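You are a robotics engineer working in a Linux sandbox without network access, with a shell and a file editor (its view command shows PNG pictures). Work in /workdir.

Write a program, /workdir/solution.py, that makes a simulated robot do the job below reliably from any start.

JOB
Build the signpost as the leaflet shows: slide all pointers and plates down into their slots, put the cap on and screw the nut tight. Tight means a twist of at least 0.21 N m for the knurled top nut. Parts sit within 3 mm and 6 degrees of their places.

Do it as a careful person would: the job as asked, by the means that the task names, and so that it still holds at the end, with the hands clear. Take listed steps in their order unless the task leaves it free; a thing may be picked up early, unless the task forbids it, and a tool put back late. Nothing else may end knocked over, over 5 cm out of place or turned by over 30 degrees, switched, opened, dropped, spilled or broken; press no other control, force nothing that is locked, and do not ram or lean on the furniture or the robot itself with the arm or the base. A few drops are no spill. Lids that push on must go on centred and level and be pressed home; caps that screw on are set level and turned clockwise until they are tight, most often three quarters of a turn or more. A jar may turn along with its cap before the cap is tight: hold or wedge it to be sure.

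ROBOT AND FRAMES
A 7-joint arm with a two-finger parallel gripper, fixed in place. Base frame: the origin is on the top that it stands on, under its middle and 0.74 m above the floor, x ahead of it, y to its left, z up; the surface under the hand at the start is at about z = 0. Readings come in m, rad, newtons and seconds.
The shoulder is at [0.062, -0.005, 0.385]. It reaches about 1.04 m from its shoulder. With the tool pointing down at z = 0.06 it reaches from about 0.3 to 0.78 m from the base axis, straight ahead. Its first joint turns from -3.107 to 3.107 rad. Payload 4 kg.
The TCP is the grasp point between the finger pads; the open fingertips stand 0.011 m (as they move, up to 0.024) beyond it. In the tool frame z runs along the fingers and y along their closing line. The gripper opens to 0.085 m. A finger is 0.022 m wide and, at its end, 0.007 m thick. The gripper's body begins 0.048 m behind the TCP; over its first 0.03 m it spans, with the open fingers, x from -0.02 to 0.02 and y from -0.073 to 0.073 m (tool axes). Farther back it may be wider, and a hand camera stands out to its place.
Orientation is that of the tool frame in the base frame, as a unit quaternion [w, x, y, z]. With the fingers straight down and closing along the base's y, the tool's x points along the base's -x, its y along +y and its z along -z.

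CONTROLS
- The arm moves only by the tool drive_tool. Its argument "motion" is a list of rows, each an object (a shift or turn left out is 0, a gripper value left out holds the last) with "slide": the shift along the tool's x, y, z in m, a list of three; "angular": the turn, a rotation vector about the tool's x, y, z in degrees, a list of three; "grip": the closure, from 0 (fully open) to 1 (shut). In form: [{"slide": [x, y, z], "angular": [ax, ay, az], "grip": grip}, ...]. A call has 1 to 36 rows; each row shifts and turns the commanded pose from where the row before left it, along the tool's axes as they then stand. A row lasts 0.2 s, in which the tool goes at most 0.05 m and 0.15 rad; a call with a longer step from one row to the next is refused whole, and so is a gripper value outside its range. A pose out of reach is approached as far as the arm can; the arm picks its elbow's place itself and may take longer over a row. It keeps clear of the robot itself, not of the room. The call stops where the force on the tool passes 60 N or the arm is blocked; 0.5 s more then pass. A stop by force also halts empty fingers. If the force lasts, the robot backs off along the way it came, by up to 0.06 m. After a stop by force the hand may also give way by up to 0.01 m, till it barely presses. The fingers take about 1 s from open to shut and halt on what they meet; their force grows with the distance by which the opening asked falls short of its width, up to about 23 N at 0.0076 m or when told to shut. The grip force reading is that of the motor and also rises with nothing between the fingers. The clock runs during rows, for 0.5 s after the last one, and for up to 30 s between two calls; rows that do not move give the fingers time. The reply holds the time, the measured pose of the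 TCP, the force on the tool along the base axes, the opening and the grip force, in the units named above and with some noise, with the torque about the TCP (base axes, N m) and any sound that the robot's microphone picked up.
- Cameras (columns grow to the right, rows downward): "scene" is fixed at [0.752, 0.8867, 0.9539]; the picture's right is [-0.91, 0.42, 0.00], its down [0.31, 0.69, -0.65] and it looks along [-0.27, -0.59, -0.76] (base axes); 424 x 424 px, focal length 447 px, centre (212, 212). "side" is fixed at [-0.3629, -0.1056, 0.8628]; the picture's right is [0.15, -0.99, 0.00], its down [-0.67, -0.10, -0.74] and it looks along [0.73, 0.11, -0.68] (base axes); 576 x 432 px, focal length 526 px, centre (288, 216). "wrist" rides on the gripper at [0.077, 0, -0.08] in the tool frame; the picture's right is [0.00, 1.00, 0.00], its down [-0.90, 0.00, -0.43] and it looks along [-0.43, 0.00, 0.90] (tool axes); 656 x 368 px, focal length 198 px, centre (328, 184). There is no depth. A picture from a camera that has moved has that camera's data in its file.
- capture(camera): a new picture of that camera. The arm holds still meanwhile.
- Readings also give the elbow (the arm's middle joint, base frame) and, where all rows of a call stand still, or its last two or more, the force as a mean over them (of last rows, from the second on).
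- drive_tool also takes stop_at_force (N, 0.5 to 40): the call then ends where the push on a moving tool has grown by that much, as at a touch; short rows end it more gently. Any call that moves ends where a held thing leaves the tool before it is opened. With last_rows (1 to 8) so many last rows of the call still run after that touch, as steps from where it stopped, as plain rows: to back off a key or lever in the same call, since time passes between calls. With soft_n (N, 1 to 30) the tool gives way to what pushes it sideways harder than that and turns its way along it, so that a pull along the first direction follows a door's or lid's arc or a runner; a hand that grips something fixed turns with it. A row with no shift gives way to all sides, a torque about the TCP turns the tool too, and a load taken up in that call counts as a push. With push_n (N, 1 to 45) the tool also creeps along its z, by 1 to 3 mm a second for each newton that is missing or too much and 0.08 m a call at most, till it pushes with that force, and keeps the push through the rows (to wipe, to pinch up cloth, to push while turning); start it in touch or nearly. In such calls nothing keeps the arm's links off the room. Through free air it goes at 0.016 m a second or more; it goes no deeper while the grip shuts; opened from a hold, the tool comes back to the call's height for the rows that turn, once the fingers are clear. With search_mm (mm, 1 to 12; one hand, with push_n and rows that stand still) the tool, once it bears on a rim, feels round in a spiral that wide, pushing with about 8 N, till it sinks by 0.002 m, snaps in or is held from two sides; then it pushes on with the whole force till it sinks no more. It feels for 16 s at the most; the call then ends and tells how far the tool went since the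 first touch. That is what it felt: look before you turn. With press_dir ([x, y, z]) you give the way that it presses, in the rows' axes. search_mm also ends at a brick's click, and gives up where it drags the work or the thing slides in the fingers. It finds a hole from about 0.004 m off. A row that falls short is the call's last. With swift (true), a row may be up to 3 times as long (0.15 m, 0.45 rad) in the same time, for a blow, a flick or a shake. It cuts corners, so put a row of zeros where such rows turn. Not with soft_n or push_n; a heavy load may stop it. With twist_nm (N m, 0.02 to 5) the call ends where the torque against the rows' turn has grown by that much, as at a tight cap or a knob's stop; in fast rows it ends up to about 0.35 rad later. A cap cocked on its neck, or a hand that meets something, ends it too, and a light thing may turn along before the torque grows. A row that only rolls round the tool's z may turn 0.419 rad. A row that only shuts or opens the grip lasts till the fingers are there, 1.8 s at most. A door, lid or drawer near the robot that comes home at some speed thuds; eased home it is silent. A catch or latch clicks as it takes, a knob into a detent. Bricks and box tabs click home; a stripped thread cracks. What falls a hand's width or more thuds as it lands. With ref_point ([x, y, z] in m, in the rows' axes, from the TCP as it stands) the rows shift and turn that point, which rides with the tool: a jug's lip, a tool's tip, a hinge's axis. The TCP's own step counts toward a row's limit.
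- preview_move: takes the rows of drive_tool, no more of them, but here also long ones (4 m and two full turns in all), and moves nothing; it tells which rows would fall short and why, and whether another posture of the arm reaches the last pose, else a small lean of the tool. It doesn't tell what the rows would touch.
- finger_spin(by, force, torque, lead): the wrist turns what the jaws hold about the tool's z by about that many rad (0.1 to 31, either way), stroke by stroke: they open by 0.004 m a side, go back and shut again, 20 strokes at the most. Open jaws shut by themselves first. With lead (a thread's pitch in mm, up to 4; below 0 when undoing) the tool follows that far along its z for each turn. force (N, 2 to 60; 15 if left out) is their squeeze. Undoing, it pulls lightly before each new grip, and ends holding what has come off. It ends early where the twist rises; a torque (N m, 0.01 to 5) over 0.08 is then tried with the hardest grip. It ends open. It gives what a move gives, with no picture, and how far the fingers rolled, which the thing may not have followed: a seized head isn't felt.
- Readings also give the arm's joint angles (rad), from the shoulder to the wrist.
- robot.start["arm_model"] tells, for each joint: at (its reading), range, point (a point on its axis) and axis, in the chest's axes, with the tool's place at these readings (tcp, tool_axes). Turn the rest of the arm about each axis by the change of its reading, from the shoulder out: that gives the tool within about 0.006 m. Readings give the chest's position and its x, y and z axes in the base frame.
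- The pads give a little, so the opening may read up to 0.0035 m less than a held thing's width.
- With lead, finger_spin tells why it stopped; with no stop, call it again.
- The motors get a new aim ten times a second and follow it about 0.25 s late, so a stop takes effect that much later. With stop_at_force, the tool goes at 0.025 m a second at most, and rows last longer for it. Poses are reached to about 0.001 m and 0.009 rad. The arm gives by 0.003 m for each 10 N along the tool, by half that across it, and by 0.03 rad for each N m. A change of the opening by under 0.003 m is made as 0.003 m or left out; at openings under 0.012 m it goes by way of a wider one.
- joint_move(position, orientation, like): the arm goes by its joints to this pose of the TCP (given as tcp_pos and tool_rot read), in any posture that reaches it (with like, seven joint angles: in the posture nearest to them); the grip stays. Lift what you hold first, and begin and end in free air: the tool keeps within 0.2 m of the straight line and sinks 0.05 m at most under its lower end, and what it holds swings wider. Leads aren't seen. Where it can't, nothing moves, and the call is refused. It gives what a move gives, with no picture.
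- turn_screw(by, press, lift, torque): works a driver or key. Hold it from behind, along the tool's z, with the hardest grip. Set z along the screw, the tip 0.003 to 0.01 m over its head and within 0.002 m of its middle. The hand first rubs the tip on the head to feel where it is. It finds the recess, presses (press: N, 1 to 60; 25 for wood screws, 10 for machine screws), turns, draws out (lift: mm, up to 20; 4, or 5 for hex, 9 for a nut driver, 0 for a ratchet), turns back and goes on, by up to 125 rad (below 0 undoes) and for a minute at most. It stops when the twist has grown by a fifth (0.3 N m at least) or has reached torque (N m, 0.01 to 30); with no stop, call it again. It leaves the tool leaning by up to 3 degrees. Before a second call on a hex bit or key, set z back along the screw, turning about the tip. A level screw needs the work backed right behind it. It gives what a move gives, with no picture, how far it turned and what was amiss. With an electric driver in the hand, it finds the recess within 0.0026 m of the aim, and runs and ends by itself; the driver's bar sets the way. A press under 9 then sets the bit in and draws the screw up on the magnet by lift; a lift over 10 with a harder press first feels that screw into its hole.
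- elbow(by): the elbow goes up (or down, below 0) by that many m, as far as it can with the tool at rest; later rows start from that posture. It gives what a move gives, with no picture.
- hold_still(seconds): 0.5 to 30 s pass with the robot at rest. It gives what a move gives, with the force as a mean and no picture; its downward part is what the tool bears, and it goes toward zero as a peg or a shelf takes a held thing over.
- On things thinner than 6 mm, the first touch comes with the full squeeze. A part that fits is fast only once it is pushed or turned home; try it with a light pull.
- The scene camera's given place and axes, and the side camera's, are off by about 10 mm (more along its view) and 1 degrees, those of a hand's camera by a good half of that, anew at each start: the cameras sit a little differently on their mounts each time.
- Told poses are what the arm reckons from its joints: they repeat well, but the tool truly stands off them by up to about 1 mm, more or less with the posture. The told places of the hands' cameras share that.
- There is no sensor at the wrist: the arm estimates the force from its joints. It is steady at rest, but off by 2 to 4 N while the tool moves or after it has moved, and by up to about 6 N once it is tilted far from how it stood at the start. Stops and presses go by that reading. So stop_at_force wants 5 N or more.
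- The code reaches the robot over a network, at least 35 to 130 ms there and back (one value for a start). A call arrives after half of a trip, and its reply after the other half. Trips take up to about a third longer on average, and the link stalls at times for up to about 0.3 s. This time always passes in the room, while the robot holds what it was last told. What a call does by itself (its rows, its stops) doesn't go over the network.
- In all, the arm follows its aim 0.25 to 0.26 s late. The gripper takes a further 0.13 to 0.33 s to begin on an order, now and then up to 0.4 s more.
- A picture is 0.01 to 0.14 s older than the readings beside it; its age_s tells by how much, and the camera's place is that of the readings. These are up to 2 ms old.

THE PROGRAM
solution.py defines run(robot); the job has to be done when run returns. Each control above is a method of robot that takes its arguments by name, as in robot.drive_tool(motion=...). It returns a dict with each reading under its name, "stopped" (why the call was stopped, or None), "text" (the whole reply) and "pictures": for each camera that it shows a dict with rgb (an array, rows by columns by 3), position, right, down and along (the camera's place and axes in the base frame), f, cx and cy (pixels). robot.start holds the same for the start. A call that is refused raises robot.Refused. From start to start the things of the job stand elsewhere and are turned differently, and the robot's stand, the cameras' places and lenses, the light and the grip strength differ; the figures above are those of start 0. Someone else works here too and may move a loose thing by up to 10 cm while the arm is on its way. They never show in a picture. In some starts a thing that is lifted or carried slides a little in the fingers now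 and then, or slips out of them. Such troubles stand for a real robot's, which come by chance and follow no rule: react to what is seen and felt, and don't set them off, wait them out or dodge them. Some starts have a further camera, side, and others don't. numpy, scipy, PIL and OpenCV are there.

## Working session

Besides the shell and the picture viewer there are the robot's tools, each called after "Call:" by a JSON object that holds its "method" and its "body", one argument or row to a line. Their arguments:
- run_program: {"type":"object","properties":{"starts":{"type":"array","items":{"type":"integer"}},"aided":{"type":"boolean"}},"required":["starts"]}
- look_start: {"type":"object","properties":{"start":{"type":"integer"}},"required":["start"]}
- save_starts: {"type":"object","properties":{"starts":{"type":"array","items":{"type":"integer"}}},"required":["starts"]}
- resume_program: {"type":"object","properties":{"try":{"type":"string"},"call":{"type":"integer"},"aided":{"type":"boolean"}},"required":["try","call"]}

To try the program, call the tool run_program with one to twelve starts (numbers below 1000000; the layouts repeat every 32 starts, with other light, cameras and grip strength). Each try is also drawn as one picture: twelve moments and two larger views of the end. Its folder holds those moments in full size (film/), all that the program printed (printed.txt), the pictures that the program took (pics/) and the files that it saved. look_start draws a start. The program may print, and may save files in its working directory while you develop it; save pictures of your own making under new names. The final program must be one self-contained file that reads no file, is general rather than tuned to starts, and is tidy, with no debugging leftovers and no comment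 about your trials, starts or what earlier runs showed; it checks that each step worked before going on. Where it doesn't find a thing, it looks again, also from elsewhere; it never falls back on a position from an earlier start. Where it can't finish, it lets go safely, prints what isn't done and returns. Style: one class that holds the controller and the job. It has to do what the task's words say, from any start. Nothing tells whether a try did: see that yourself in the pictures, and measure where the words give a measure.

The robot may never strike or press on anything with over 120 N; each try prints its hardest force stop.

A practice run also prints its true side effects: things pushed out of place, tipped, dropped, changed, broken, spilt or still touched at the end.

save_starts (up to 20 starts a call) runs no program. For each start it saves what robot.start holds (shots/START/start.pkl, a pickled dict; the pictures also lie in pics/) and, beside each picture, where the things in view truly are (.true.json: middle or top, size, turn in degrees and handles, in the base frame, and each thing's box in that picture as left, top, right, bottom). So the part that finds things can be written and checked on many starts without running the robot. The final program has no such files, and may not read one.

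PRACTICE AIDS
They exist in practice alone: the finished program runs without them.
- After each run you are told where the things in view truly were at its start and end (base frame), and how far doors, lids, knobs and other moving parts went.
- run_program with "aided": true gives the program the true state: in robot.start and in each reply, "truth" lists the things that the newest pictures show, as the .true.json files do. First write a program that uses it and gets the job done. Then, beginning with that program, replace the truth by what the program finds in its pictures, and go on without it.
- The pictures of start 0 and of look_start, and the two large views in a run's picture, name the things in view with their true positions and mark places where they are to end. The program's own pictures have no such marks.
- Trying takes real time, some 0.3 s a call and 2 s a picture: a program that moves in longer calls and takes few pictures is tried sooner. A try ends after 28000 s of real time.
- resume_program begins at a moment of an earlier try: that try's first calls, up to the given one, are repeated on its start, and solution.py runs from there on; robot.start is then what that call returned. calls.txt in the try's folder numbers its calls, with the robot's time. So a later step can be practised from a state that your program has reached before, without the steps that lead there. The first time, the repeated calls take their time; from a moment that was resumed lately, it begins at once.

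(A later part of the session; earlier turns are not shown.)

```bash
cd /workdir; cat src/a_geom.py src/b_things.py
```

```text
"""Build the signpost of the leaflet: six pointers, two plates, the cap and the nut.

The hand's camera finds the post and the parts by their colours and edges. Each part is measured from close by,
grasped, measured again between the fingers, felt into its place and then checked there. A part that lies badly is
set down and grasped anew, and one that is in the way is moved first. After a setback the step starts over.
"""
from collections import namedtuple
from contextlib import suppress
from itertools import product
from types import SimpleNamespace

import cv2
import numpy as np
from scipy.spatial import ConvexHull
from scipy.spatial.transform import Rotation

# ---------------------------------------------------------------- poses (4 x 4 matrices)

UP = np.array([0.0, 0.0, 1.0])


def shift(x=0.0, y=0.0, z=0.0):
    pose = np.eye(4)
    pose[:3, 3] = x, y, z
    return pose


def spin(vector):
    """The turn by a rotation vector (rad)."""
    pose = np.eye(4)
    pose[:3, :3] = cv2.Rodrigues(np.asarray(vector, float))[0]
    return pose


def turn(axis, degrees):
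    return spin(np.radians(degrees) * np.eye(3)['xyz'.index(axis)])


def nudge(step):
    """The pose of a small step: three shifts, then a rotation vector."""
    return shift(*step[:3]) @ spin(step[3:6])


def nudges(steps):
    poses = np.tile(np.eye(4), (len(steps), 1, 1))
    poses[:, :3, 3], poses[:, :3, :3] = steps[:, :3], Rotation.from_rotvec(steps[:, 3:]).as_matrix()
    return poses


def step_of(pose):
    return np.r_[pose[:3, 3], Rotation.from_matrix(pose[:3, :3]).as_rotvec()]


def inverse(pose):
    return np.linalg.inv(pose)


def apply(pose, points):
    return np.asarray(points, float) @ pose[:3, :3].T + pose[:3, 3]


def apply_each(poses, points):
    return points @ poses[:, :3, :3].transpose(0, 2, 1) + poses[:, None, :3, 3]


def unit(vectors):
    return vectors / np.maximum(np.linalg.norm(vectors, axis=-1, keepdims=True), 1e-12)


def frame(axes, place):
    """The pose with these three (rounded) axes at this place."""
    u, _, vt = np.linalg.svd(np.array(axes, float).T)
    pose = shift(*place)
    pose[:3, :3] = u @ vt
    return pose


def heading(pose):
    """Where the pose's x axis points, in degrees about the vertical."""
    return np.degrees(np.arctan2(pose[1, 0], pose[0, 0]))


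# ---------------------------------------------------------------- shapes (unions of convex pieces)

def prism(outline, axis, low, high):
    """An outline drawn out along an axis (0, 1, 2); all in mm. Gives its corners and edges in m."""
    rings = [np.insert(np.array(outline, float), axis, level, axis=1) / 1000 for level in (low, high)]
    edges = [(a, b) for ring in rings for a, b in zip(ring, np.roll(ring, -1, axis=0))]
    return np.vstack(rings), edges + list(zip(*rings))


def block(x0, x1, y0, y1, z0, z1):
    return prism([(x0, y0), (x1, y0), (x1, y1), (x0, y1)], 2, z0, z1)


def circle(radius, sides):
    angles = np.arange(sides) * 2 * np.pi / sides
    return radius * np.c_[np.cos(angles), np.sin(angles)]


def lathe(profile, sides=16):
    """A convex body turned about z, from (radius, z) pairs in mm."""
    return np.vstack([np.insert(circle(radius, sides), 2, z, axis=1) for radius, z in profile]) / 1000, []


def edge_points(edges, spacing, most):
    """Points along edges, with the edges' directions."""
    points, along = [np.empty((0, 3))], [np.empty((0, 3))]
    for a, b in edges:
        count = int(np.clip(np.linalg.norm(b - a) / spacing, 1, most))
        points.append(a + np.outer((np.arange(count) + 1) / (count + 1), b - a))
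        along.append(np.tile(unit(b - a), (count, 1)))
    return np.vstack(points), np.vstack(along)


def lattice(xs, ys, zs):
    return np.array([(x, y, z) for x in xs for y in ys for z in zs]) / 1000


def solid(*pieces, core=None, edges=None, spacing=0.003, most=14):
    """A shape: the corners and faces of its pieces, points on those edges that can show, and points inside."""
    hulls = [np.unique(ConvexHull(corners).equations.round(7), axis=0) for corners, _ in pieces]
    size = max(map(len, hulls))
    faces = np.array([np.vstack([h, np.tile(h[0], (size - len(h), 1))]) for h in hulls])
    points, along = edge_points(edges or [e for _, own in pieces for e in own], spacing, most)
    if edges is None:
        free = ((points @ faces[..., :3].transpose(0, 2, 1) + faces[:, None, :, 3]).max(2) < 1e-5).sum(0) < 2
        points, along = points[free], along[free]
    return SimpleNamespace(corners=[c for c, _ in pieces], faces=faces, points=points, along=along, core=core)


def blocked(shape, pose, eye, points, reach):
    """Which sight lines from the eye to the points meet the shape, within that share of their length."""
    local = inverse(pose)
    eye = apply(local, eye)
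    rate = (apply(local, points) - eye) @ shape.faces[..., :3].transpose(0, 2, 1)
    height = (shape.faces[..., :3] @ eye + shape.faces[..., 3])[:, None, :]
    at = -height / np.where(np.abs(rate) < 1e-12, 1e-12, rate)
    enter = np.where(rate <= -1e-12, at, 0).max(2)
    leave = np.where(rate > -1e-12, at, np.inf).min(2)
    return ((enter < leave) & (enter < reach)).any(0)


# ---------------------------------------------------------------- the things (sizes in mm)
# Post: z up from the table, x to its right, y to its back. Pointer and plate: the origin is the
# middle of the T's back, x leads away from the post, z is up. Cap and nut: z up from the underside.

POST_TOP = 0.227
STUD_TOP = 0.247
SLOT_AT = 0.0116                # from the post's axis to the back of a T that sits in the middle of its slot
SLOT_FLOOR = 0.050
SLOT_TURN = {'right': 0, 'left': 180, 'front': -90}


def post_shape():
    slotted = [(19, -19), (19, -2.55), (15.9, -2.55), (15.9, -7.5), (11.05, -7.5), (11.05, 7.5),
               (15.9, 7.5), (15.9, 2.55), (19, 2.55), (19, 19)]
    lines = [(slotted, degrees, POST_TOP) for degrees in SLOT_TURN.values()]
    lines += [([(19, -19), (19, 19)], 90, POST_TOP)]
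    lines += [([(48, -48), (48, 48)], degrees, 0.004) for degrees in (0, 90, 180, 270)]
    edges = []
    for line, degrees, level in lines:
        corners = apply(turn('z', degrees), [(x / 1000, y / 1000, level) for x, y in line])
        edges += list(zip(corners, corners[1:]))
    return solid(block(-19, 19, -19, 19, 0, POST_TOP * 1000), block(-26, 26, -26, 26, 0, 35),
                 lathe([(4.5, POST_TOP * 1000), (4.5, STUD_TOP * 1000)], 8), edges=edges, spacing=0.002)


POST = post_shape()
POINTER_PIECES = (block(0, 3.7, -6.85, 6.85, -27.5, 27.5),
                  prism([(3.7, -27.5), (180, -27.5), (205, 0), (180, 27.5), (3.7, 27.5)], 1, -2, 2))
POINTER = solid(*POINTER_PIECES, core=np.vstack([lattice(range(6, 176, 13), [0], (-22, -14, 14, 22)),
                                                 lattice(range(6, 200, 9), [0], [0])]))
PLATE_PIECES = (block(0, 3.7, -6.85, 6.85, -41.2, 41.2), block(3.7, 8, -2, 2, -41.2, 41.2),
                block(8, 11, -32, 32, -41.2, 41.2))
PLATE = solid(*PLATE_PIECES, core=lattice([9.5], (-28, -20, 0, 20, 28), (-16, -3, 10, 23, 33, 39)))
FINE = {'pointer': solid(*POINTER_PIECES, core=np.vstack([POINTER.core, lattice([2], (-5, 5), range(-24, 25, 6))]),
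                         spacing=0.001, most=30),
        'plate': solid(*PLATE_PIECES, core=PLATE.core, spacing=0.001, most=20)}
CAP = solid(block(-22.5, 22.5, -22.5, 22.5, 0, 16), core=lattice((-18, -8, 8, 18), (-18, -8, 8, 18), (3, 13)),
            spacing=0.0015)
CAP_MARKS = solid(block(-22.5, 22.5, -22.5, 22.5, 10, 16),      # its recess and its hole, which tell its sides apart
                  *[block(x - 1.5, x + 1.5, -22.5, 22.5, 0, 10) for x in (-21, 21)],
                  *[block(-22.5, 22.5, y - 1.5, y + 1.5, 0, 10) for y in (-21, 21)], spacing=0.0015,
                  edges=block(-19.45, 19.45, -19.45, 19.45, 0, 9.95)[1][:8] + prism(circle(5, 24), 2, 9.95, 16)[1][:48])
NUT = solid(lathe([(14.55, 0), (14.55, 18), (13.5, 20), (10.6, 22), (3, 25)], 32),
            core=lattice((-9, 0, 9), (-9, 0, 9), (8, 18)))
RACK = solid(block(-95, 95, -72, 72, 0, 12),
             *[block(x - 8, x + 8, y + side - 3.5, y + side + 3.5, 12, 28)
               for x in (-55, 55) for y in (-54, 0, 54) for side in (-6.3, 6.3)],
             core=lattice(range(-87, 88, 29), range(-65, 66, 26), [12]), spacing=0.008)
STAND = solid(block(-78, 78, -28, 28, 0, 10), block(-78, 78, -15, -7, 10, 26), block(-78, 78, 7, 15, 10, 26),
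              core=lattice(range(-72, 73, 18), (-23, -11, 11, 23), [10]))
LEAFLET = solid(prism([(-96, 0), (96, 0), (40, 265)], 0, -210, 210),
                core=np.vstack([lattice(range(-195, 196, 39), [z / 2 - 94], [z]) for z in (8, 70, 130, 200, 250)]))


def rest(middle, pose, give, headings=(0, 180)):
    """A way to lie on the table: the pose with the thing's middle over the origin, how much that may vary
    (up in mm, then about the table's x and y in degrees), and the headings to try it in."""
    return SimpleNamespace(pose=pose @ shift(*-np.array(middle) / 1000), middle=np.array(middle) / 1000,
                           sigma=np.r_[give[0] / 1000, np.radians(give[1:])], headings=headings)


# Per kind: its shape, its length and width from above (m), the heights where it shows, and its ways to lie.
Kind = namedtuple('Kind', 'shape size levels rests')
STANDING = [rest((0, 0, 0), np.eye(4), (0.1, 0.1, 0.1))]
KINDS = {
    'pointer': Kind(POINTER, (0.2, 0.025), (0.012, 0.03, 0.048),
                    [rest((102, 0, 0), shift(z=0.033), (7, 1.5, 4)),
                     rest((102, 0, 0), shift(z=0.01) @ turn('x', 90), (7, 10, 5))]),
    'plate': Kind(PLATE, (0.06, 0.02), (0.01, 0.04, 0.06, 0.08),
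                  [rest((5.5, 0, 0), shift(z=0.049) @ turn('z', 90), (4, 2, 1)),
                   rest((5.5, 0, 0), shift(z=0.008) @ turn('y', -90), (4, 8, 8), range(0, 180, 30))]),
    'cap': Kind(CAP, (0.04, 0.04), (0.008, 0.016),
                [rest((0, 0, 8), shift(z=0.009), (3, 2, 2), (0, 30, 60)),
                 rest((0, 0, 8), shift(z=0.023) @ turn('x', 90), (3, 2, 2), range(0, 180, 30))]),
    'nut': Kind(NUT, (0.025, 0.025), (0.012,),
                [rest((0, 0, 12), shift(z=0.013), (3, 0.1, 0.1), [0]),
                 rest((0, 0, 12), shift(z=0.015) @ turn('x', 90), (3, 0.1, 0.1), range(0, 360, 45)),
                 rest((0, 0, 12), shift(z=0.013) @ turn('x', 180), (3, 0.1, 0.1), [0])]),
    'rack': Kind(RACK, (0.19, 0.144), (0.012,), STANDING),
    'stand': Kind(STAND, (0.156, 0.056), (0.01, 0.02), STANDING),
    'leaflet': Kind(LEAFLET, (0.42, 0.17), (0.06, 0.12), STANDING)}
# Poses, from a part's own, in which it looks much the same: a pointer's two ends, a plate's two sides.
ALIKE = {'pointer': [shift(0.102 + x) @ turn('z', end) @ shift(-0.102)
                     for end in (0, 180) for x in (-0.024, -0.012, 0, 0.012, 0.024)],
         'plate': [np.eye(4)] + [shift(x) @ turn('z', 180) @ shift(-x) for x in (0.0055, 0.0095)]}
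COLOUR_OF = {'snowflake plate': 'orange', 'house name plate': 'white', 'post cap': 'black', 'knurled top nut': 'yellow',
             'leaflet': 'white', 'first rack': 'walnut', 'second rack': 'walnut', 'plate stand': 'walnut'}
BENCH = np.array([0.65, 0.44])  # half the table's size; the post stands in its middle
ROBOT = solid(block(-105, 120, -145, 225, 60, 103), block(-85, -15, 145, 215, 0, 900), block(5, 115, -55, 55, 0, 440),
              lathe([(110, 0), (110, 60)]))
POST_FOOT = solid(block(-50, 50, -50, 50, 0, 8))
BENCH_TOP = solid(block(-650, 650, -440, 440, -1, 0))


def kind_of(name):
    return name.split()[-1]


def shape_of(name):
    return KINDS[kind_of(name)].shape


def rest_of(name):
    """The thing's usual way to lie."""
    return KINDS[kind_of(name)].rests[0]


def colour_of(name):
    return COLOUR_OF.get(name, name.split()[0])


def turned_over(name, pose):
    middle = rest_of(name).middle
    return pose @ shift(*middle) @ turn('x', 180) @ shift(*-middle)


def middle_of(name, pose):
    return apply(pose, rest_of(name).middle)


# ---------------------------------------------------------------- the hand (tool frame)

def fingertip(opening):
    """How far the fingertips stand beyond the TCP."""
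    return 0.024 - 0.057 + np.sqrt(0.057 ** 2 - (opening / 2 - 0.006) ** 2)


def hand_balls(opening):
    """The hand as balls (x, y, z, radius); the first PAD_BALLS of them are the finger pads."""
    gap, tip, share = opening / 2, fingertip(opening), opening / 0.085
    pads = [(x, gap + r, tip - back, r) for x in (-0.008, 0, 0.008)
            for back, r in ((0.0035, 0.0035), (0.011, 0.006), (0.02, 0.006), (0.03, 0.006))]
    root, knee = np.array([gap + 0.008, tip - 0.044]), np.array([gap + 0.023, tip - 0.049])
    outer, inner = np.array([0.054 + 0.008 * share, -0.065 - 0.023 * share]), np.array([0.013, -0.078])
    links = [(x, *(a + (b - a) * s), 0.009) for a, b in ((knee, outer), (root, inner))
             for s in np.linspace(0, 1, 5) for x in (-0.009, 0.009)]
    side = np.array(pads + links + [(0, 0.02, -0.069, 0.021), (0, 0.024, -0.087, 0.02), (0.058, 0.028, -0.149, 0.022)])
    both = np.stack([side, side * [1, -1, 1, 1]], 1).reshape(-1, 4)
    return np.vstack([both, [(0, 0, -0.068, 0.021), (0, 0, -0.115, 0.041), (0, 0, -0.15, 0.042),
                             (-0.04, 0, -0.097, 0.02), (0.078, 0, -0.097, 0.02), (0.052, 0, -0.111, 0.011),
                             (0.058, 0, -0.149, 0.022)]])


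PAD_BALLS = 24


def finger_outlines(opening):
    """Convex point sets that cover the fingers and the palm, as the hand's camera sees them."""
    gap, tip = opening / 2, fingertip(opening)
    pad = [(x, y, z) for x in (-0.012, 0.012) for y in (gap - 0.001, gap + 0.014) for z in (tip + 0.001, tip - 0.04)]
    links = [(x, y, z) for x in (-0.02, 0.02) for y, z in ((gap - 0.001, tip - 0.039), (gap + 0.033, tip - 0.04),
                                                         (0.075, -0.08), (0, -0.08))]
    palm = [(x, y, z) for x in (-0.022, 0.022) for y in (0, 0.03) for z in (-0.046, -0.08)]
    return [np.array(part) * [1, side, 1] for part in (pad, links, palm) for side in (1, -1)]


def ball_grid(xs, ys, zs, radius):
    return np.insert(lattice(xs, ys, zs), 3, radius / 1000, axis=1)


# Boxes (mm) that hold each kind of thing, and balls that stand for it while it is carried.
BULK = {'post': [((-19, -19, 0), (19, 19, 227)), ((-4, -4, 227), (4, 4, 247)), ((-48, -48, 0), (48, 48, 12)),
                 ((-27, -27, 0), (27, 27, 36))],
        'pointer': [((0, -7, -27.5), (4, 7, 27.5)), ((4, -2, -27.5), (190, 2, 27.5)), ((190, -2, -15), (205, 2, 15))],
        'plate': [((0, -7, -41.2), (8, 7, 41.2)), ((8, -32, -41.2), (11, 32, 41.2))],
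        'cap': [((-22.5, -22.5, 0), (22.5, 22.5, 16))],
        'nut': [((-14, -14, 0), (14, 14, 25))],
        'rack': [((-95, -72, 0), (95, 72, 12))] + [((x - 9, y - 10, 12), (x + 9, y + 10, 28))
                                                   for x in (-55, 55) for y in (-54, 0, 54)],
        'stand': [((-78, -28, 0), (78, 28, 10)), ((-78, -15, 10), (78, 15, 26))],
        'leaflet': [((-220, z / 2 - 106, z), (220, 100, z + 68)) for z in (0, 68, 136, 204)]}
BALLS = {'pointer': np.vstack([ball_grid(range(4, 181, 16), [0], (-23.5, 0, 23.5), 4), ball_grid([201], [0], [0], 4)]),
         'plate': ball_grid([7], range(-28, 29, 14), (-37, -12, 12, 37), 4),
         'cap': ball_grid((-15, 0, 15), (-15, 0, 15), [8], 8),
         'nut': ball_grid([0], [0], [13], 13)}


# ---------------------------------------------------------------- the leaflet's steps

WORDS = {'green pointer': 'Village  30 min', 'brown pointer': 'Old Mill  20 min', 'red pointer': 'North Ridge  2 h',
         'pink pointer': 'Winter Trail  1 h', 'blue pointer': 'High Pass  3 h', 'yellow pointer': 'Lake Valley  45 min'}

STEPS = {'green pointer': ('right', 0), 'brown pointer': ('left', 0), 'red pointer': ('right', 1),
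         'pink pointer': ('left', 1), 'blue pointer': ('right', 2), 'yellow pointer': ('left', 2),
         'snowflake plate': ('front', 0), 'house name plate': ('front', 1), 'post cap': None, 'knurled top nut': None}
SURVEY_ORDER = ['leaflet', 'green pointer', 'red pointer', 'pink pointer', 'blue pointer', 'yellow pointer',
                'snowflake plate', 'house name plate', 'plate stand', 'brown pointer', 'post cap', 'knurled top nut',
                'first rack', 'second rack']
UNDERSIDE = {'pointer': -0.0275, 'plate': -0.0412, 'cap': 0, 'nut': 0}
PRESS_AT = {'pointer': lattice((24, 34, 45, 60), [0], [27.5]), 'plate': lattice((9.5, 14), (-28, 28), [41.2]),
            'cap': lattice((-18, 18), (-18, 18), [16])}
CAP_SEAT = 0.217
NUT_SEAT = 0.233
NUT_START = 0.2405              # the nut's underside where its thread first takes
PITCH = 0.00125
TWIST = 0.26                    # N m, with a margin over the 0.21 that count as tight


def seat_of(name):
    """Where a part belongs, in the post's frame."""
    kind = kind_of(name)
    if STEPS[name] is None:
        return shift(z=CAP_SEAT if kind == 'cap' else NUT_SEAT)
    side, level = STEPS[name]
    return turn('z', SLOT_TURN[side]) @ shift(SLOT_AT, 0, SLOT_FLOOR - (2 * level + 1) * UNDERSIDE[kind])


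def rise_of(name):
    """How far above its seat a part first meets the post."""
    top = {'cap': STUD_TOP - 0.010, 'nut': STUD_TOP}.get(kind_of(name), POST_TOP)
    return top - seat_of(name)[2, 3] - UNDERSIDE[kind_of(name)]


# ---------------------------------------------------------------- ways to hold the parts

def holds_of(kind):
    """Per hold: the tool's pose in the part's frame, the width held, the opening beforehand, a cost, how far the
    hand may stay higher for the table's sake, how the shutting fingers tip the part, and whether it suits the post."""
    rows = []

    def add(pose, width, gape, cost, spare=0.0, tip=0, fits=False):
        tipped = shift(z=UNDERSIDE[kind]) @ turn('x', tip) @ shift(z=-UNDERSIDE[kind])
        for flip in (0, 180):
            rows.append((pose @ turn('z', flip), width / 1000, gape / 1000, cost, spare / 1000, tipped,
                         fits and (flip == 0 or kind in ('cap', 'nut'))))

    def at(x, z, lean):
        return shift(x / 1000, 0, z / 1000) @ turn('y', 180 + lean)

    def low_corner(width, lean):
        return 1000 * fingertip(width / 1000) * np.cos(np.radians(lean)) + 11 * abs(np.sin(np.radians(lean)))

    if kind == 'pointer':                       # by its faces, the T's sides, its long edges, or the T's flange
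        for x, lean in product((32, 42, 55, 72, 90, 125, 160), range(-70, 71, 10)):
            for z in (19, 25):
                add(at(x, z, lean), 4, 26, abs(lean) / 200 + (z - 19) / 15 + max(0, x - 100) / 200, fits=x <= 90)
            if x in (42, 90, 160) and lean > 20:
                add(turn('x', 180) @ at(x, 19, lean), 4, 26, 1)
            for tip in (-36, -26, -14, 14, 26, 36) if x in (32, 90, 160) else ():
                add(at(x, 25, lean), 4, min(20 + 1.8 * abs(tip), 85), 3 + abs(tip) / 10 + (lean / 30) ** 2, tip=tip)
        for lean, deep in product(np.arange(-80, -29, 10), (6, 13)):
            add(at(2, 16, lean) @ shift(z=-deep / 1000), 13.7, 34, 2.5 + deep / 20)
        for side, x, lean, under in product((90, -90), range(35, 176, 20), range(-45, 46, 15), (4, 8)):
            add(turn('x', side) @ at(x, low_corner(55, lean) - under, lean), 55, 70,
                1 + abs(x - 95) / 60 + abs(lean) / 45 - under / 15, spare=under - 1.5)
        for side, lean in product((90, -90), range(-60, 61, 10)):
            add(turn('x', side) @ shift(0.00185) @ turn('z', 90) @ at(0, low_corner(3.7, lean) + 1.5, lean), 3.7, 16,
                5 + abs(lean) / 20)
    elif kind == 'plate':                       # standing by its sides; lying by its sides or by the T's
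        for lean, x, z in product(range(-90, 91, 10), (9.5, 15), (26, 33)):
            add(at(x, z, lean), 64, 76, abs(lean) / 200 + (x - 9.5) / 20 + (z - 26) / 20, fits=-30 < lean < 80)
        for lean, z in product((40, 50, 60, 75, 90), (0, 20)):
            add(at(1.5 + low_corner(64, 90 - lean), z, lean), 64, 76, 1, spare=3, fits=lean < 70 and z > 0)
            add(at(7 - low_corner(14, 90 - lean), z, -lean), 14, 36, 1, spare=1)
            add(turn('x', 180) @ at(1.5 + low_corner(64, 90 - lean), z, lean), 64, 76, 1, spare=3)
    else:                                       # from above, whichever way up; steep leans for the far parts
        width, height, sides = (45, 0.016, (0, 90)) if kind == 'cap' else (30, 0.025, range(0, 180, 15))
        slants = [(lean, 3) for lean in range(-30, 31, 15)] + list(product(range(40, 66, 5), (3, 8)))
        for side, (lean, up) in product(sides, slants + [(-lean, up) for lean, up in slants[5:]]):
            x = (7 if kind == 'cap' else 20 - (up - 3)) * np.sin(np.radians(lean))
            pose, cost = turn('z', side) @ at(x, low_corner(width, lean) + up, lean), abs(lean) / 45 + (up - 3) / 10
            add(pose, width, width + 17, cost, fits=up == 3 and (kind == 'cap' or lean == 0))
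            if side % 90 == 0:
                add(shift(z=height) @ turn('x', 180) @ shift(z=0.002 * (kind == 'nut')) @ pose, width, width + 17, cost)
    return Holds(*map(np.array, zip(*rows)))


Holds = namedtuple('Holds', 'grip width gape cost spare tipped fits')
HOLDS = {kind: holds_of(kind) for kind in UNDERSIDE}

# What may become of a held part: it stays as it was grasped, it slides, or it pivots too. Each case has the spread of
# its step in the tool frame, and says how much better the pictures must match it to be believed.
SLIPS = [(np.array([x, 0.0005, z, 0.005, pivot, 0.005]), doubt)
         for x, z, pivot, doubt in ((0.001, 0.001, 0.014, 0), (0.004, 0.015, 0.02, 0.04), (0.005, 0.012, 0.2, 0.08))]

# How a part can be set down on its own, and what that costs.
STANCES = {'pointer': [(shift(-0.1, 0, 0.0275), 0), (turn('y', -90), 2.5)]
           + [(shift(-0.1, 0, 0.007) @ turn('x', side), 6) for side in (90, -90)],
           'plate': [(shift(z=0.0412) @ turn('y', 1.5), 0), (turn('y', -90), 6)],
           **{kind: [(np.eye(4), 0)] + [(shift(z=half) @ turn(axis, side), 6) for axis in 'xy' for side in (90, -90)]
              for kind, half in (('cap', 0.0225), ('nut', 0.015))}}
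```

```bash
cd /workdir; cat src/c_vision.py
```

```text
# ---------------------------------------------------------------- pictures

def make_view(picture):
    """A picture with its camera, and a mask of the pixels that count."""
    rgb = picture['rgb'].astype(np.float32)
    pose = frame([picture['right'], picture['down'], picture['along']], picture['position'])
    return SimpleNamespace(rgb=rgb, pose=pose, focal=picture['f'], tool=None,
                           centre=np.array([picture['cx'] - 0.5, picture['cy'] - 0.5]),
                           clear=np.ones(rgb.shape[:2], np.float32), maps={})


def project(view, points):
    local = apply(inverse(view.pose), points)
    depth = local[..., 2:]
    return np.where(depth > 0.005, local[..., :2] / np.maximum(depth, 0.005) * view.focal + view.centre, -1e4)


def lookup(image, pixels):
    """The image's values at these pixels, zero outside it."""
    flat = pixels.reshape(-1, 2).astype(np.float32)
    padded = np.resize(flat, (len(flat) // 1024 + 1, 1024, 2))
    values = cv2.remap(image, padded, None, cv2.INTER_LINEAR)
    return values.reshape(-1, *image.shape[2:])[:len(flat)].reshape(*pixels.shape[:-1], *image.shape[2:])


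def paint(mask, view, point_sets, value):
    """Fill the outlines of convex point sets into a mask."""
    for points in point_sets:
        depth = apply(inverse(view.pose), points)[:, 2] - 0.01
        ahead, behind = points[depth > 0], points[depth <= 0]
        share = depth[depth > 0, None] / (depth[depth > 0, None] - depth[depth <= 0])
        cuts = ahead[:, None] + share[..., None] * (behind - ahead[:, None])
        if len(ahead):
            pixels = project(view, np.vstack([ahead, cuts.reshape(-1, 3)]))
            cv2.fillConvexPoly(mask, cv2.convexHull(np.round(pixels * 16).astype(np.int32)), value, shift=4)
    return mask


def tints(view):
    """Per pixel: redness, blueness and brightness (log ratios), measured against the wood in the picture."""
    if 'tints' not in view.maps:
        level = np.log(view.rgb + 8)
        red, green, blue = level.transpose(2, 0, 1)
        wood = level[(red > green + 0.1) & (green > blue + 0.15) & (view.clear > 0)]
        wood = wood if len(wood) > 500 else level.reshape(-1, 3)
        red, green, blue = (level - np.median(wood[wood[:, 1] >= np.median(wood[:, 1])], axis=0)).transpose(2, 0, 1)
        view.maps['tints'] = np.dstack([red - green, blue - green, green])
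    return view.maps['tints']


def ramp(value, low, high):
    return np.clip((value - low) / (high - low), 0, 1)


# Colours, as tests on a pixel's redness r, blueness b and brightness v.
COLOURS = {
    'green': lambda r, b, v: ramp(r + 0.4 * b, -0.15, -0.3) * ramp(b, 0.3, 0.15) * ramp(r, -0.1, -0.22),
    'blue': lambda r, b, v: ramp(b - r, 0.55, 0.85) * ramp(b, 0.35, 0.5) * ramp(r, 0.05, -0.1),
    'pink': lambda r, b, v: ramp(r, 0.08, 0.25) * ramp(b - 0.25 * r, 0.15, 0.3),
    'red': lambda r, b, v: ramp(r + 0.5 * b, 0.2, 0.38) * ramp(b - 0.25 * r, 0.22, 0.1) * ramp(b, -0.5, -0.35),
    'yellow': lambda r, b, v: ramp(b, -0.25, -0.5) * ramp(r + 0.3 * b, 0.08, -0.02) * ramp(r, -0.25, -0.15),
    'orange': lambda r, b, v: (ramp(b - 0.35 * ramp(v, -0.7, 0), -0.22, -0.45) * ramp(r + 0.25 * b, 0.1, 0.2)
                               * ramp(r + 0.5 * b, 0.5, 0.35)),
    'brown': lambda r, b, v: (ramp(r, -0.05, 0.03) * ramp(b, -0.5, -0.35) * ramp(r + 0.5 * b, 0.32, 0.22)
                              * ramp(v - r, -0.4, -1.1)),
    'black': lambda r, b, v: ramp(v, -0.3, -0.55) * ramp(b - r, 0.15, 0.35) * ramp(b, 0.52, 0.42) * ramp(b, 0.05, 0.15),
    'white': lambda r, b, v: ramp(v, -0.75, -0.45) * ramp(b - r, 0.1, 0.25) * ramp(b - r, 0.8, 0.65) * ramp(r, 0.1, 0),
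    'walnut': lambda r, b, v: ramp(r + 0.6 * b - 0.15 * v, 0.04, 0.17) * ramp(np.hypot(r - 0.1, b), 0.3, 0.2),
    'dark': lambda r, b, v: ramp(v, -0.2, -0.5) * ramp(b - r, 0.4, 0.6) * ramp(b - r, 1.25, 1.05),
    'grey': lambda r, b, v: ramp(v, -0.7, -0.4) * ramp(b - r, 0.2, 0.4)}


def shade(view, name):
    """How much each pixel looks like this colour, 0 to 1."""
    if name not in view.maps:
        like = COLOURS[name](*tints(view).transpose(2, 0, 1))
        if name == 'brown':                     # brown wood is all around, but only the pointer bears letters
            like = 0.5 * like + 2 * brown_lettering(view)
        view.maps[name] = (like * view.clear).astype(np.float32)
    return view.maps[name]


def brown_lettering(view):
    """How much each pixel looks like white print on a dark, warm ground."""
    red, blue, bright = cv2.GaussianBlur(tints(view), (0, 0), 0.7).transpose(2, 0, 1)
    disc = cv2.getStructuringElement(cv2.MORPH_ELLIPSE, (13, 13))
    paler, brighter = (cv2.morphologyEx(level, cv2.MORPH_TOPHAT, disc) for level in (blue - red, bright))
    ground = cv2.morphologyEx(red, cv2.MORPH_CLOSE, disc)
    return (ramp(paler, 0.1, 0.3) * ramp(brighter, 0.15, 0.4) * ramp(bright - brighter, -0.35, -0.55)
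            * ramp(ground, 0, 0.06) * ramp(ground, 0.45, 0.35) * ramp(blue - red, -0.15, 0.05))


def slopes(view):
    """The colour gradient's structure tensor (xx, xy, yy), squashed so that every clear edge counts alike."""
    if 'slopes' not in view.maps:
        smooth = cv2.GaussianBlur(np.sqrt(view.rgb), (0, 0), 1.0)
        dx, dy = (cv2.Sobel(smooth, -1, *order, scale=1 / 8) for order in ((1, 0), (0, 1)))
        tensor = np.dstack([(dx * dx).sum(2), (dx * dy).sum(2), (dy * dy).sum(2)])
        view.maps['slopes'] = tensor / (tensor[..., :1] + tensor[..., 2:] + 0.3) * view.clear[..., None]
    return view.maps['slopes']


def seen_edges(view, shape, pose, screens=()):
    """The shape's edge points that this view shows: in its own frame, as pixels, and the edges' normals."""
    eye = view.pose[:3, 3]
    if not len(shape.points):                   # a round shape has no edges but its outline
        pixels = project(view, apply(pose, shape.corners[0]))
        ring = cv2.convexHull(pixels.astype(np.float32), returnPoints=False).ravel()
        ring = np.r_[ring, ring[0]]
        run = np.r_[0, np.linalg.norm(np.diff(pixels[ring], axis=0), axis=1).cumsum()]
        own = np.array([np.interp(np.arange(48) / 48 * run[-1], run, values) for values in shape.corners[0][ring].T]).T
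        pixels = project(view, apply(pose, own))
        normals = unit(np.roll(pixels, 1, axis=0) - np.roll(pixels, -1, axis=0))[:, ::-1] * [1, -1]
        shown = lookup(view.clear, pixels) > 0.99
        return own[shown], pixels[shown], normals[shown]
    points = apply(pose, shape.points)
    pixels = project(view, points)
    along = project(view, points + shape.along @ pose[:3, :3].T * 1e-3) - pixels
    scale = view.focal * 1e-3 / np.linalg.norm(points - eye, axis=1)
    shown = (lookup(view.clear, pixels) > 0.99) & (np.linalg.norm(along, axis=1) > 0.1 * scale)
    for other, place in [(shape, pose), *screens]:
        shown &= ~blocked(other, place, eye, points, 0.997)
    return shape.points[shown], pixels[shown], unit(along[shown])[:, ::-1] * [1, -1]


def on_edge(view, pixels, normals):
    """How clearly the picture has an edge with these normals at these pixels (1 at best)."""
    tensor, (nx, ny) = lookup(slopes(view), pixels), normals.T
    across = tensor[..., 0] * nx * nx + 2 * tensor[..., 1] * nx * ny + tensor[..., 2] * ny * ny
    return 1.5 * across - 0.5 * (tensor[..., 0] + tensor[..., 2])


def edge_match(view, shape, pose, poses, screens=()):
    """For poses near the given one: the share of the shape's edges that lie on edges of the picture."""
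    own, _, normals = seen_edges(view, shape, pose, screens)
    if len(own) < 8:
        return np.zeros(len(poses))
    return on_edge(view, project(view, apply_each(poses, own)), normals).mean(1)


def explained(view, shape, pose):
    """How much of the picture's edges the shape accounts for at this pose, and in how many places it should."""
    _, pixels, normals = seen_edges(view, shape, pose)
    if not len(pixels):
        return 0, 1
    single = np.unique((pixels / 2).round(), axis=0, return_index=True)[1]
    return (on_edge(view, pixels[single], normals[single]) - 0.25).sum(), len(single)


def profiles(image, pixels, normals, offsets):
    """The image along each normal, smoothed a little along the edge."""
    sideways = normals[:, None, None, ::-1] * [1, -1] * np.array([-0.8, 0, 0.8])[:, None]
    return lookup(image, pixels[:, None, None] + normals[:, None, None] * offsets[:, None, None] + sideways).mean(2)


def peak(strength, offsets, span):
    """Per row, the offset and the height of the strongest peak, with near ones preferred."""
    inner = strength[:, 1:-1]
    crest = (inner >= strength[:, :-2]) & (inner >= strength[:, 2:])
    best = (inner * crest * np.exp(-0.5 * (offsets[1:-1] / span) ** 2)).argmax(1) + 1
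    before, at, after = (strength[np.arange(len(best)), best + k] for k in (-1, 0, 1))
    part = np.clip(0.5 * (before - after) / np.minimum(before - 2 * at + after, -1e-6), -1, 1)
    return offsets[best] + part * (offsets[1] - offsets[0]), at * crest.any(1)


def sharp_edges(view, shape, pose, span, screens=()):
    """Pair the shape's edge points with the picture's edges within span pixels: points, pixels, normals, weights."""
    own, pixels, normals = seen_edges(view, shape, pose, screens)
    offsets = np.arange(-span - 1, span + 1.01, 0.25)
    colours = profiles(view.rgb, pixels, normals, offsets)
    found, height = peak(np.linalg.norm(colours[:, 6:] - colours[:, :-6], axis=2), offsets[3:-3], span)
    return own, pixels + normals * found[:, None], normals, ramp(height, 5, 30)


def misfit(view, pose, pairs):
    """The distances in pixels between the shape's edges at this pose and the edges they were paired with."""
    own, pixels, normals, _ = pairs
    return ((project(view, apply(pose, own)) - pixels) * normals).sum(1)


def adjust(errors, start, sigma, scale):
    """A few robust Gauss-Newton steps. errors(x) gives distances and their weights; x is held near 0 by sigma."""
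    x = np.array(start, float)
    for _ in range(3):
        error, weight = errors(x)
        rates = np.array([(errors(x + 1e-6 * e)[0] - error) / 1e-6 for e in np.eye(len(x))])
        weight = weight / (1 + (error / scale) ** 2) ** 2 / (3 * scale) ** 2
        x -= np.linalg.solve((rates * weight) @ rates.T + np.diag(sigma ** -2.0),
                             rates @ (weight * error) + x / sigma ** 2)
    return x


def fit(shape, pose, views, sigma, spans, pair=sharp_edges, about=None, start=np.zeros(6)):
    """Move the shape onto its edges in the views. sigma says how far it may shift and turn in the frame 'about'."""
    about = pose if about is None else about
    rest = inverse(about) @ pose
    sigma, step = np.maximum(sigma, 1e-6), start
    for span in spans:
        pairs = [pair(view, shape, about @ nudge(step) @ rest, span) for view in views]
        weights = np.concatenate([p[3] for p in pairs])

        def errors(x):
            moved = about @ nudge(x) @ rest
            return np.concatenate([misfit(v, moved, p) for v, p in zip(views, pairs)]), weights
        step = adjust(errors, step, sigma, 0.4 * span)
    return about @ nudge(step) @ rest


def grid_of(*ranges):
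    """All combinations of values, from (half width, step) pairs."""
    axes = [np.arange(-round(half / step), round(half / step) + 1) * step for half, step in ranges]
    return np.stack(np.meshgrid(*axes, indexing='ij'), -1).reshape(-1, len(axes))


def post_in(view, guess, reach, headings):
    """The post's pose as this one view has it, and how well it matches."""
    best = (-1, guess)
    pixel = (view.pose[2, 3] - POST_TOP) / view.focal
    offsets = grid_of((reach, pixel), (reach, pixel))
    for degrees in headings:
        pose = guess @ turn('z', degrees)
        poses = np.tile(pose, (len(offsets), 1, 1))
        poses[:, :2, 3] += offsets
        match = edge_match(view, POST, pose, poses)
        best = max(best, (match.max(), poses[match.argmax()]), key=lambda b: b[0])
    return best[1], best[0]


def post_sites(views):
    """Places on the table that look like the post's dark foot under its bright top, best first."""
    cell = 0.005
    ground = np.dstack(np.meshgrid(np.arange(-0.2, 0.85, cell), np.arange(-0.85, 0.85, cell)))
    radius = np.hypot(*np.meshgrid(*[np.arange(-20, 21) * cell] * 2))

    def ring(view, name, level, low, high):
        kernel = ((radius >= low) & (radius < high)).astype(np.float32)
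        plan = lookup(shade(view, name), project(view, np.insert(ground, 2, level, axis=2)))
        return cv2.filter2D(plan, -1, kernel / kernel.sum())

    total = 0
    for view in views:
        foot = ring(view, 'dark', 0.008, 0.02, 0.05) - 1.5 * ring(view, 'dark', 0.008, 0.07, 0.09)
        top = ring(view, 'grey', POST_TOP, 0, 0.018) - ring(view, 'grey', POST_TOP, 0.03, 0.05)
        votes = np.clip(foot, 0, 1) * (0.3 + np.clip(cv2.dilate(top, np.ones((3, 3))), 0, 1))
        total = total + votes * 0.3 + cv2.dilate(votes, np.ones((9, 9))) ** 2
    total[np.linalg.norm(ground, axis=2) < 0.18] = 0
    sites = []
    for _ in range(4):
        cell_at = np.unravel_index(total.argmax(), total.shape)
        sites.append((ground[cell_at], total[cell_at]))
        total[np.linalg.norm(ground - ground[cell_at], axis=2) < 0.1] = 0
    return sites


def calibrate(views, mount, post, rough):
    """From views all round the post: the camera's true pose on the hand, the post's, and how well they match.
    rough says that neither is known well enough yet to pair the post's edges with those of the pictures."""
    x, sigma = np.zeros(9), np.array([0.008, 0.008, 0.012, 0.01, 0.01, 0.01, 0.02, 0.02, 0.1])

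    def post_at(x):
        for view in views:
            view.pose = view.tool @ mount @ nudge(x[:6])
        return post @ nudge([x[6], x[7], 0, 0, 0, x[8]])

    if rough:
        ways = [[post_in(view, post @ turn('z', side), 0.014, (-4, -2, 0, 2, 4)) for view in views]
                for side in (0, 90, 180, 270)]
        alone = [pose for pose, _ in max(ways, key=lambda way: sum(match for _, match in way))]
        post, top = alone[0], POST.points[POST.points[:, 2] > 0.1][::4]
        marks = [project(view, apply(pose, top)) for view, pose in zip(views, alone)]

        def mark_errors(x):
            points = apply(post_at(x), top)
            error = np.concatenate([(project(view, points) - mark).ravel() for view, mark in zip(views, marks)])
            return error, np.ones(len(error))
        for scale in (20, 5, 2):
            x = adjust(mark_errors, x, sigma, scale)
    for span in (3, 3, 2, 1.5, 1.2, 1.2):
        pairs = [sharp_edges(view, POST, post_at(x), span) for view in views]
        weights = np.concatenate([p[3] for p in pairs])
        x = adjust(lambda x: (np.concatenate([misfit(view, post_at(x), p) for view, p in zip(views, pairs)]), weights),
                   x, sigma, 0.4 * span)
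    pose = post_at(x)
    return mount @ nudge(x[:6]), pose, np.mean([edge_match(view, POST, pose, pose[None])[0] for view in views])


def surround(view, shape, pose):
    """Points, in the shape's frame, that this view shows just outside its outline."""
    own, _, normals = seen_edges(view, shape, pose)
    points, eye = apply(pose, own), view.pose[:3, 3]
    width = 0.002 + 2 * np.linalg.norm(points - eye, axis=1, keepdims=True) / view.focal
    both = np.vstack([points + side * width * (normals @ view.pose[:3, :2].T) for side in (1, -1)])
    return apply(inverse(pose), both[~blocked(shape, pose, eye, both, np.inf)])


def shown_size(view, shape, pose):
    """How large the view shows the shape: the root of its unhidden area in pixels."""
    pixels = project(view, apply(pose, shape.core))
    share = lookup(view.clear, pixels).mean()
    if share < 0.3 or np.abs(pixels).max() > 3000:
        return 0
    area = cv2.contourArea(cv2.convexHull(pixels.astype(np.float32)))
    return share * np.sqrt(area + 0.5 * np.ptp(pixels, axis=0).max())


def best_views(views, shape, pose, count):
    sizes = [shown_size(view, shape, pose) for view in views]
    return [views[k] for k in np.argsort(sizes)[::-1][:count] if sizes[k] > 0]


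def contrast(views, shape, colour, pose, poses):
    """For poses near the given one: how much more the shape has of the colour than its surround."""
    sums = np.zeros((2, 2, len(poses)))
    for view in views:
        weight = np.sqrt(shown_size(view, shape, pose))
        for side, points in enumerate((shape.core, surround(view, shape, pose))):
            if len(points):
                pixels = project(view, apply_each(poses, points))
                sums[side] += [weight * lookup(image, pixels).mean(1) for image in (shade(view, colour), view.clear)]
    inside, outside = sums[:, 0] / (sums[:, 1] + 0.3)
    return inside - outside


def likeness(views, shape, colour, pose):
    """How well the views show the shape at this pose, by its colour and by its edges (about 1 at best)."""
    if not views:
        return 0
    edges = np.average([edge_match(view, shape, pose, pose[None])[0] for view in views],
                       weights=[shown_size(view, shape, pose) + 1e-6 for view in views])
    return 0.5 * (contrast(views, shape, colour, pose, pose[None])[0] + edges)


def climb(score, about, own, sigma, chance):
    """The step for which the pose about @ step @ own scores best, from ever narrower random steps."""
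    mean, spread = np.zeros(6), np.array(sigma, float)
    for _ in range(8):
        steps = mean + spread * chance.normal(size=(150, 6))
        steps[0] = mean
        value = score(about @ nudge(mean) @ own, about @ nudges(steps) @ own) - 0.004 * ((steps / sigma) ** 2).sum(1)
        best = steps[np.argsort(value)[-15:]]
        mean, spread = best.mean(0), 0.7 * np.sqrt(((best - mean) ** 2).mean(0)) + 0.15 * spread
    return mean


def between_fingers(views, mount, name, grasped):
    """A held part's pose in the tool frame, given that in which it was grasped, and how well it matches. Between the
    pads it can only slide and pivot in their plane. The hand has moved between the views, so most of them share no
    edges but the part's."""
    kind = kind_of(name)
    shape, pads = FINE.get(kind, KINDS[kind].shape), shift(z=0.008)
    views = [SimpleNamespace(**{**vars(view), 'pose': mount}) for view in views]
    tensors = np.array([slopes(view) for view in views])
    median = (tensors[..., :1] + tensors[..., 2:]).argsort(0)[(len(views) - 1) // 2]
    steady = SimpleNamespace(**{**vars(views[0]), 'maps': {'slopes': np.take_along_axis(tensors, median[None], 0)[0]}})
    own, sight = inverse(pads) @ grasped, unit((grasped[:3, 3] - mount[:3, 3]) * [1, 0, 1])
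    band = grid_of((0.008, 0.0004)) * np.r_[np.cross([0, 1, 0], sight), 0, 0, 0]
    pivots = np.radians(np.r_[-26:0:2, -1, 0, 1, 2:27:2]) if kind != 'nut' else [0]
    cells = np.array([(0, 0, z, 0, pivot, 0) for z in np.arange(-0.006, 0.028, 0.003) for pivot in pivots])
    merits = np.concatenate([edge_match(steady, shape, pads @ nudge(cell) @ own, pads @ nudges(cell + band) @ own)
                             for cell in cells])
    steps, size, finds = (cells[:, None] + band).reshape(-1, 6), explained(steady, shape, grasped)[1], []
    for sigma, doubt in SLIPS if kind != 'nut' else SLIPS[:2]:
        left = merits - 0.01 * ((steps / sigma) ** 2).sum(1)
        for _ in range(4):
            start = steps[left.argmax()]
            left[(np.abs(steps - start) < [0.002, 1, 0.004, 1, 0.04, 1]).all(1)] = -np.inf
            pose = fit(shape, grasped, views, sigma, (1.5, 1.2, 1.2), about=pads, start=start)
            unlikely = doubt + 0.01 * ((step_of(inverse(pads) @ pose @ inverse(own)) / sigma) ** 2).sum()
            finds.append((0.25 + explained(steady, shape, pose)[0] / size - unlikely, pose))
    return best_of(finds)


def sites(views, name, post, count):
    """Places and headings on the table where the views show the thing's colour in about its size, best first."""
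    _, (length, width), levels, _ = KINDS[kind_of(name)]
    cell = 0.005
    ground = np.dstack(np.meshgrid(*[np.arange(-half, half, cell) for half in BENCH]))
    found = seen = 0
    for view in views:
        for level in levels:
            if level not in view.maps:
                view.maps[level] = project(view, apply(post, np.insert(ground, 2, level, axis=2))).astype(np.float32)
            found = found + lookup(shade(view, colour_of(name)), view.maps[level])
            seen = seen + lookup(view.clear, view.maps[level])
    plan = found / (seen + 0.5)
    reach = int((np.hypot(length, width) / 2 + 0.03) / cell)
    x, y = np.meshgrid(*[np.arange(-reach, reach + 1) * cell] * 2)
    headings, votes = np.arange(0, 180, 10), []
    for angle in np.radians(headings):
        out = np.maximum(np.abs(x * np.cos(angle) + y * np.sin(angle)) - length / 2,
                         np.abs(y * np.cos(angle) - x * np.sin(angle)) - width / 2)
        inner, outer = out < 0, (out > 0.012) & (out < 0.03)
        votes.append(cv2.filter2D(plan, -1, inner / inner.sum() - outer / outer.sum(), borderType=cv2.BORDER_CONSTANT))
    votes, found = np.array(votes), []
    for _ in range(count):
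        k, row, column = np.unravel_index(votes.argmax(), votes.shape)
        if votes[k, row, column] < max(0.03, 0.25 * found[0][1] if found else 0):
            break
        found.append((post @ shift(*ground[row, column]) @ turn('z', headings[k]), votes[k, row, column]))
        votes[:, np.linalg.norm(ground - ground[row, column], axis=2) < 0.25 * length + 0.02] = 0
    return [site for site, _ in found]


def hole_shown(views, pose):
    """How clearly the views that face the nut's underside show a dark hole in it, each from -1 to 1."""
    marks, total = apply(pose, np.vstack([np.zeros(3), lathe([(7.5, 0)], 8)[0]])), 0
    for view in views:
        facing = -unit(apply(inverse(pose), view.pose[:3, 3]))[2]
        middle, *ring = lookup(tints(view), project(view, marks))[:, 2]
        total += ramp(facing, 0.2, 0.5) * np.clip(4 * (min(ring) - middle), -1, 1)
    return total


def polish(views, name, pose):
    """The thing's pose on the edges near this pose, and its likeness there."""
    shape, _, _, rests = KINDS[kind_of(name)]
    near = best_views(views, shape, pose, 5)
    if not near:
        return 0, pose
    way = max(rests, key=lambda way: abs(0.01 + way.pose[2, :3] @ pose[2, :3]))
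    sigma = np.r_[0.008, 0.008, way.sigma[0], [way.sigma[1:].max()] * 2, 0.1]
    pose = fit(shape, pose, near[:3], sigma, (4, 3, 2, 1.5), about=shift(*apply(pose, way.middle)))
    sunk = max(0, -0.003 - apply(pose, np.vstack(shape.corners))[:, 2].min())
    score = likeness(near, shape, colour_of(name), pose) - 25 * sunk - 0.03 * (way is not rests[0])
    return score + (0.15 * hole_shown(near, pose) / len(near) if shape is NUT else 0), pose


def place_at(views, name, site, chance):
    """The thing's likeliest pose near a site, and its likeness there."""
    shape, (length, width), _, rests = KINDS[kind_of(name)]
    colour, tries = colour_of(name), []
    for way, degrees in [(way, degrees) for way in rests for degrees in way.headings]:
        about = site @ turn('z', degrees) @ shift(*apply(way.pose, way.middle))
        own = inverse(about) @ site @ turn('z', degrees) @ way.pose
        near = best_views(views, shape, about @ own, 5)
        if near:
            sigma = np.r_[0.006 + 0.08 * length, 0.008 + 0.3 * width, way.sigma, 0.08 + (0.003 + 0.1 * width) / length]
            step = climb(lambda pose, poses: contrast(near, shape, colour, pose, poses), about, own, sigma, chance)
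            tries += [polish(near, name, about @ nudge(step) @ turn('z', off) @ own) for off in (0, -8, 8)]
    score, pose = best_of(tries)
    if pose is not None and shape is NUT:
        others = [turn('z', degrees) @ way.pose for way in rests for degrees in way.headings]
        return best_of(tries + [polish(views, name, shift(*middle_of(name, pose)[:2]) @ other) for other in others])
    if pose is None or kind_of(name) not in ALIKE:
        return score, pose
    tries = [polish(views, name, pose @ other) for other in ALIKE[kind_of(name)]]
    near = best_views(views, shape, pose, 3)
    edges = np.array([sum(explained(view, FINE[kind_of(name)], pose)[0] for view in near) for _, pose in tries])
    return tries[np.argmax([score for score, _ in tries] + 0.3 * edges / max(edges.max(), 1))]


def propped(views, name, pose, chance):
    """The part's likeliest pose near this one if it leans or lies on something, and its likeness there."""
    shape, (length, _), _, _ = KINDS[kind_of(name)]
    near, middle, tries = best_views(views, shape, pose, 3), shift(*middle_of(name, pose)), []
    about = shift(z=0.008) @ middle @ turn('z', heading(pose) * (shape is POINTER))
    pitch = min(1, 0.07 / length)               # a long thing slopes less along its length

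    def score(pose, poses):
        edges = np.mean([edge_match(view, shape, pose, poses) for view in near], 0)
        return contrast(near, shape, colour_of(name), pose, poses) + edges
    for side, tilt in product(np.radians(range(0, 360, 45)), (0.25, 0.7)):
        own = spin(tilt * np.array([np.cos(side), pitch * np.sin(side), 0])) @ inverse(about) @ shift(z=0.008) @ pose
        step = climb(score, about, own, np.array([0.005, 0.005, 0.007, 0.2, 0.2 * pitch, 0.25 * pitch]), chance)
        tries.append(polish(near, name, about @ nudge(step) @ own))
    return best_of(tries)


def best_of(finds):
    return max(finds, key=lambda found: found[0], default=(0, None))


def without(views, shape, pose, outside=False):
    """The views with this shape blanked out, or all that lies outside it."""
    cut = []
    for view in views:
        mask = paint(np.zeros(view.clear.shape, np.uint8), view, [apply(pose, c) for c in shape.corners], 1)
        keep = 1 - cv2.dilate(1 - mask if outside else mask, np.ones((3, 3)))
        tints(view)
        maps = {key: image for key, image in view.maps.items() if key == 'tints' or not isinstance(key, str)}
        cut.append(SimpleNamespace(**{**vars(view), 'clear': view.clear * keep, 'maps': maps}))
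    return cut


def legibility(views, name, pose):
    """For each view that shows a pointer at this pose: how well its words match the right way up and upside down."""
    words = np.zeros((60, 520), np.uint8)
    cv2.putText(words, WORDS[name], (10, 40), cv2.FONT_HERSHEY_SIMPLEX, 1.2, 255, 4, cv2.LINE_AA)
    left, _, width, _ = cv2.boundingRect(words)
    patterns = [cv2.GaussianBlur(cv2.resize(words[:, left:left + width].astype(np.float32), size,
                                            interpolation=cv2.INTER_AREA), (0, 0), 2)
                for size in product((276, 284, 292), (46, 53, 60))]
    matches = [(0, 0)]
    for view in best_views(views, POINTER, pose, 3):
        side = 1 if apply(inverse(pose), view.pose[:3, 3])[1] > 0 else -1
        x, z = np.meshgrid(np.arange(25, 188, 0.5)[::-side], np.arange(18, -18, -0.5))
        pixels = project(view, apply(pose, np.dstack([x, np.full(x.shape, 2 * side), z]) / 1000))
        face = lookup(view.rgb, pixels)[..., 1]
        ink = (face - np.median(face)) * lookup(view.clear, pixels) * (-1 if name == 'yellow pointer' else 1)
        matches.append([max(cv2.matchTemplate(ink[::way, ::way].copy(), pattern, cv2.TM_CCOEFF_NORMED).max()
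                            for pattern in patterns) for way in (1, -1)])
    return np.array(matches)


def recess_lead(view, pose):
    """How much better a view from close by shows the cap's recess and hole at this pose than with it turned over."""
    eye = apply(inverse(pose), view.pose[:3, 3])
    this_way, other_way = (explained(view, CAP_MARKS, way)[0] for way in (pose, turned_over('post cap', pose)))
    return (this_way - other_way) * ramp(abs(unit(eye)[2]), 0.2, 0.5) * (np.linalg.norm(eye) < 0.33)


def top_heaviness(views, pose):
    """How much bolder the house name plate's top line is than its bottom line, as far as the views show its face."""
    y, z = np.meshgrid(np.arange(-26, 26, 0.5), np.arange(15, 27))
    lead = 0
    for view in best_views(views, PLATE, pose, 3):
        if unit(apply(inverse(pose), view.pose[:3, 3]))[0] > 0.3:
            lines = [np.dstack([np.full(y.shape, 11), y, way * z]) / 1000 for way in (1, -1)]
            pixels = project(view, apply(pose, lines))
            top, bottom = lookup(tints(view), pixels)[..., 2].std(2).mean(1)
            lead += (top - bottom) * (lookup(view.clear, pixels).min() > 0.99)
    return lead
```

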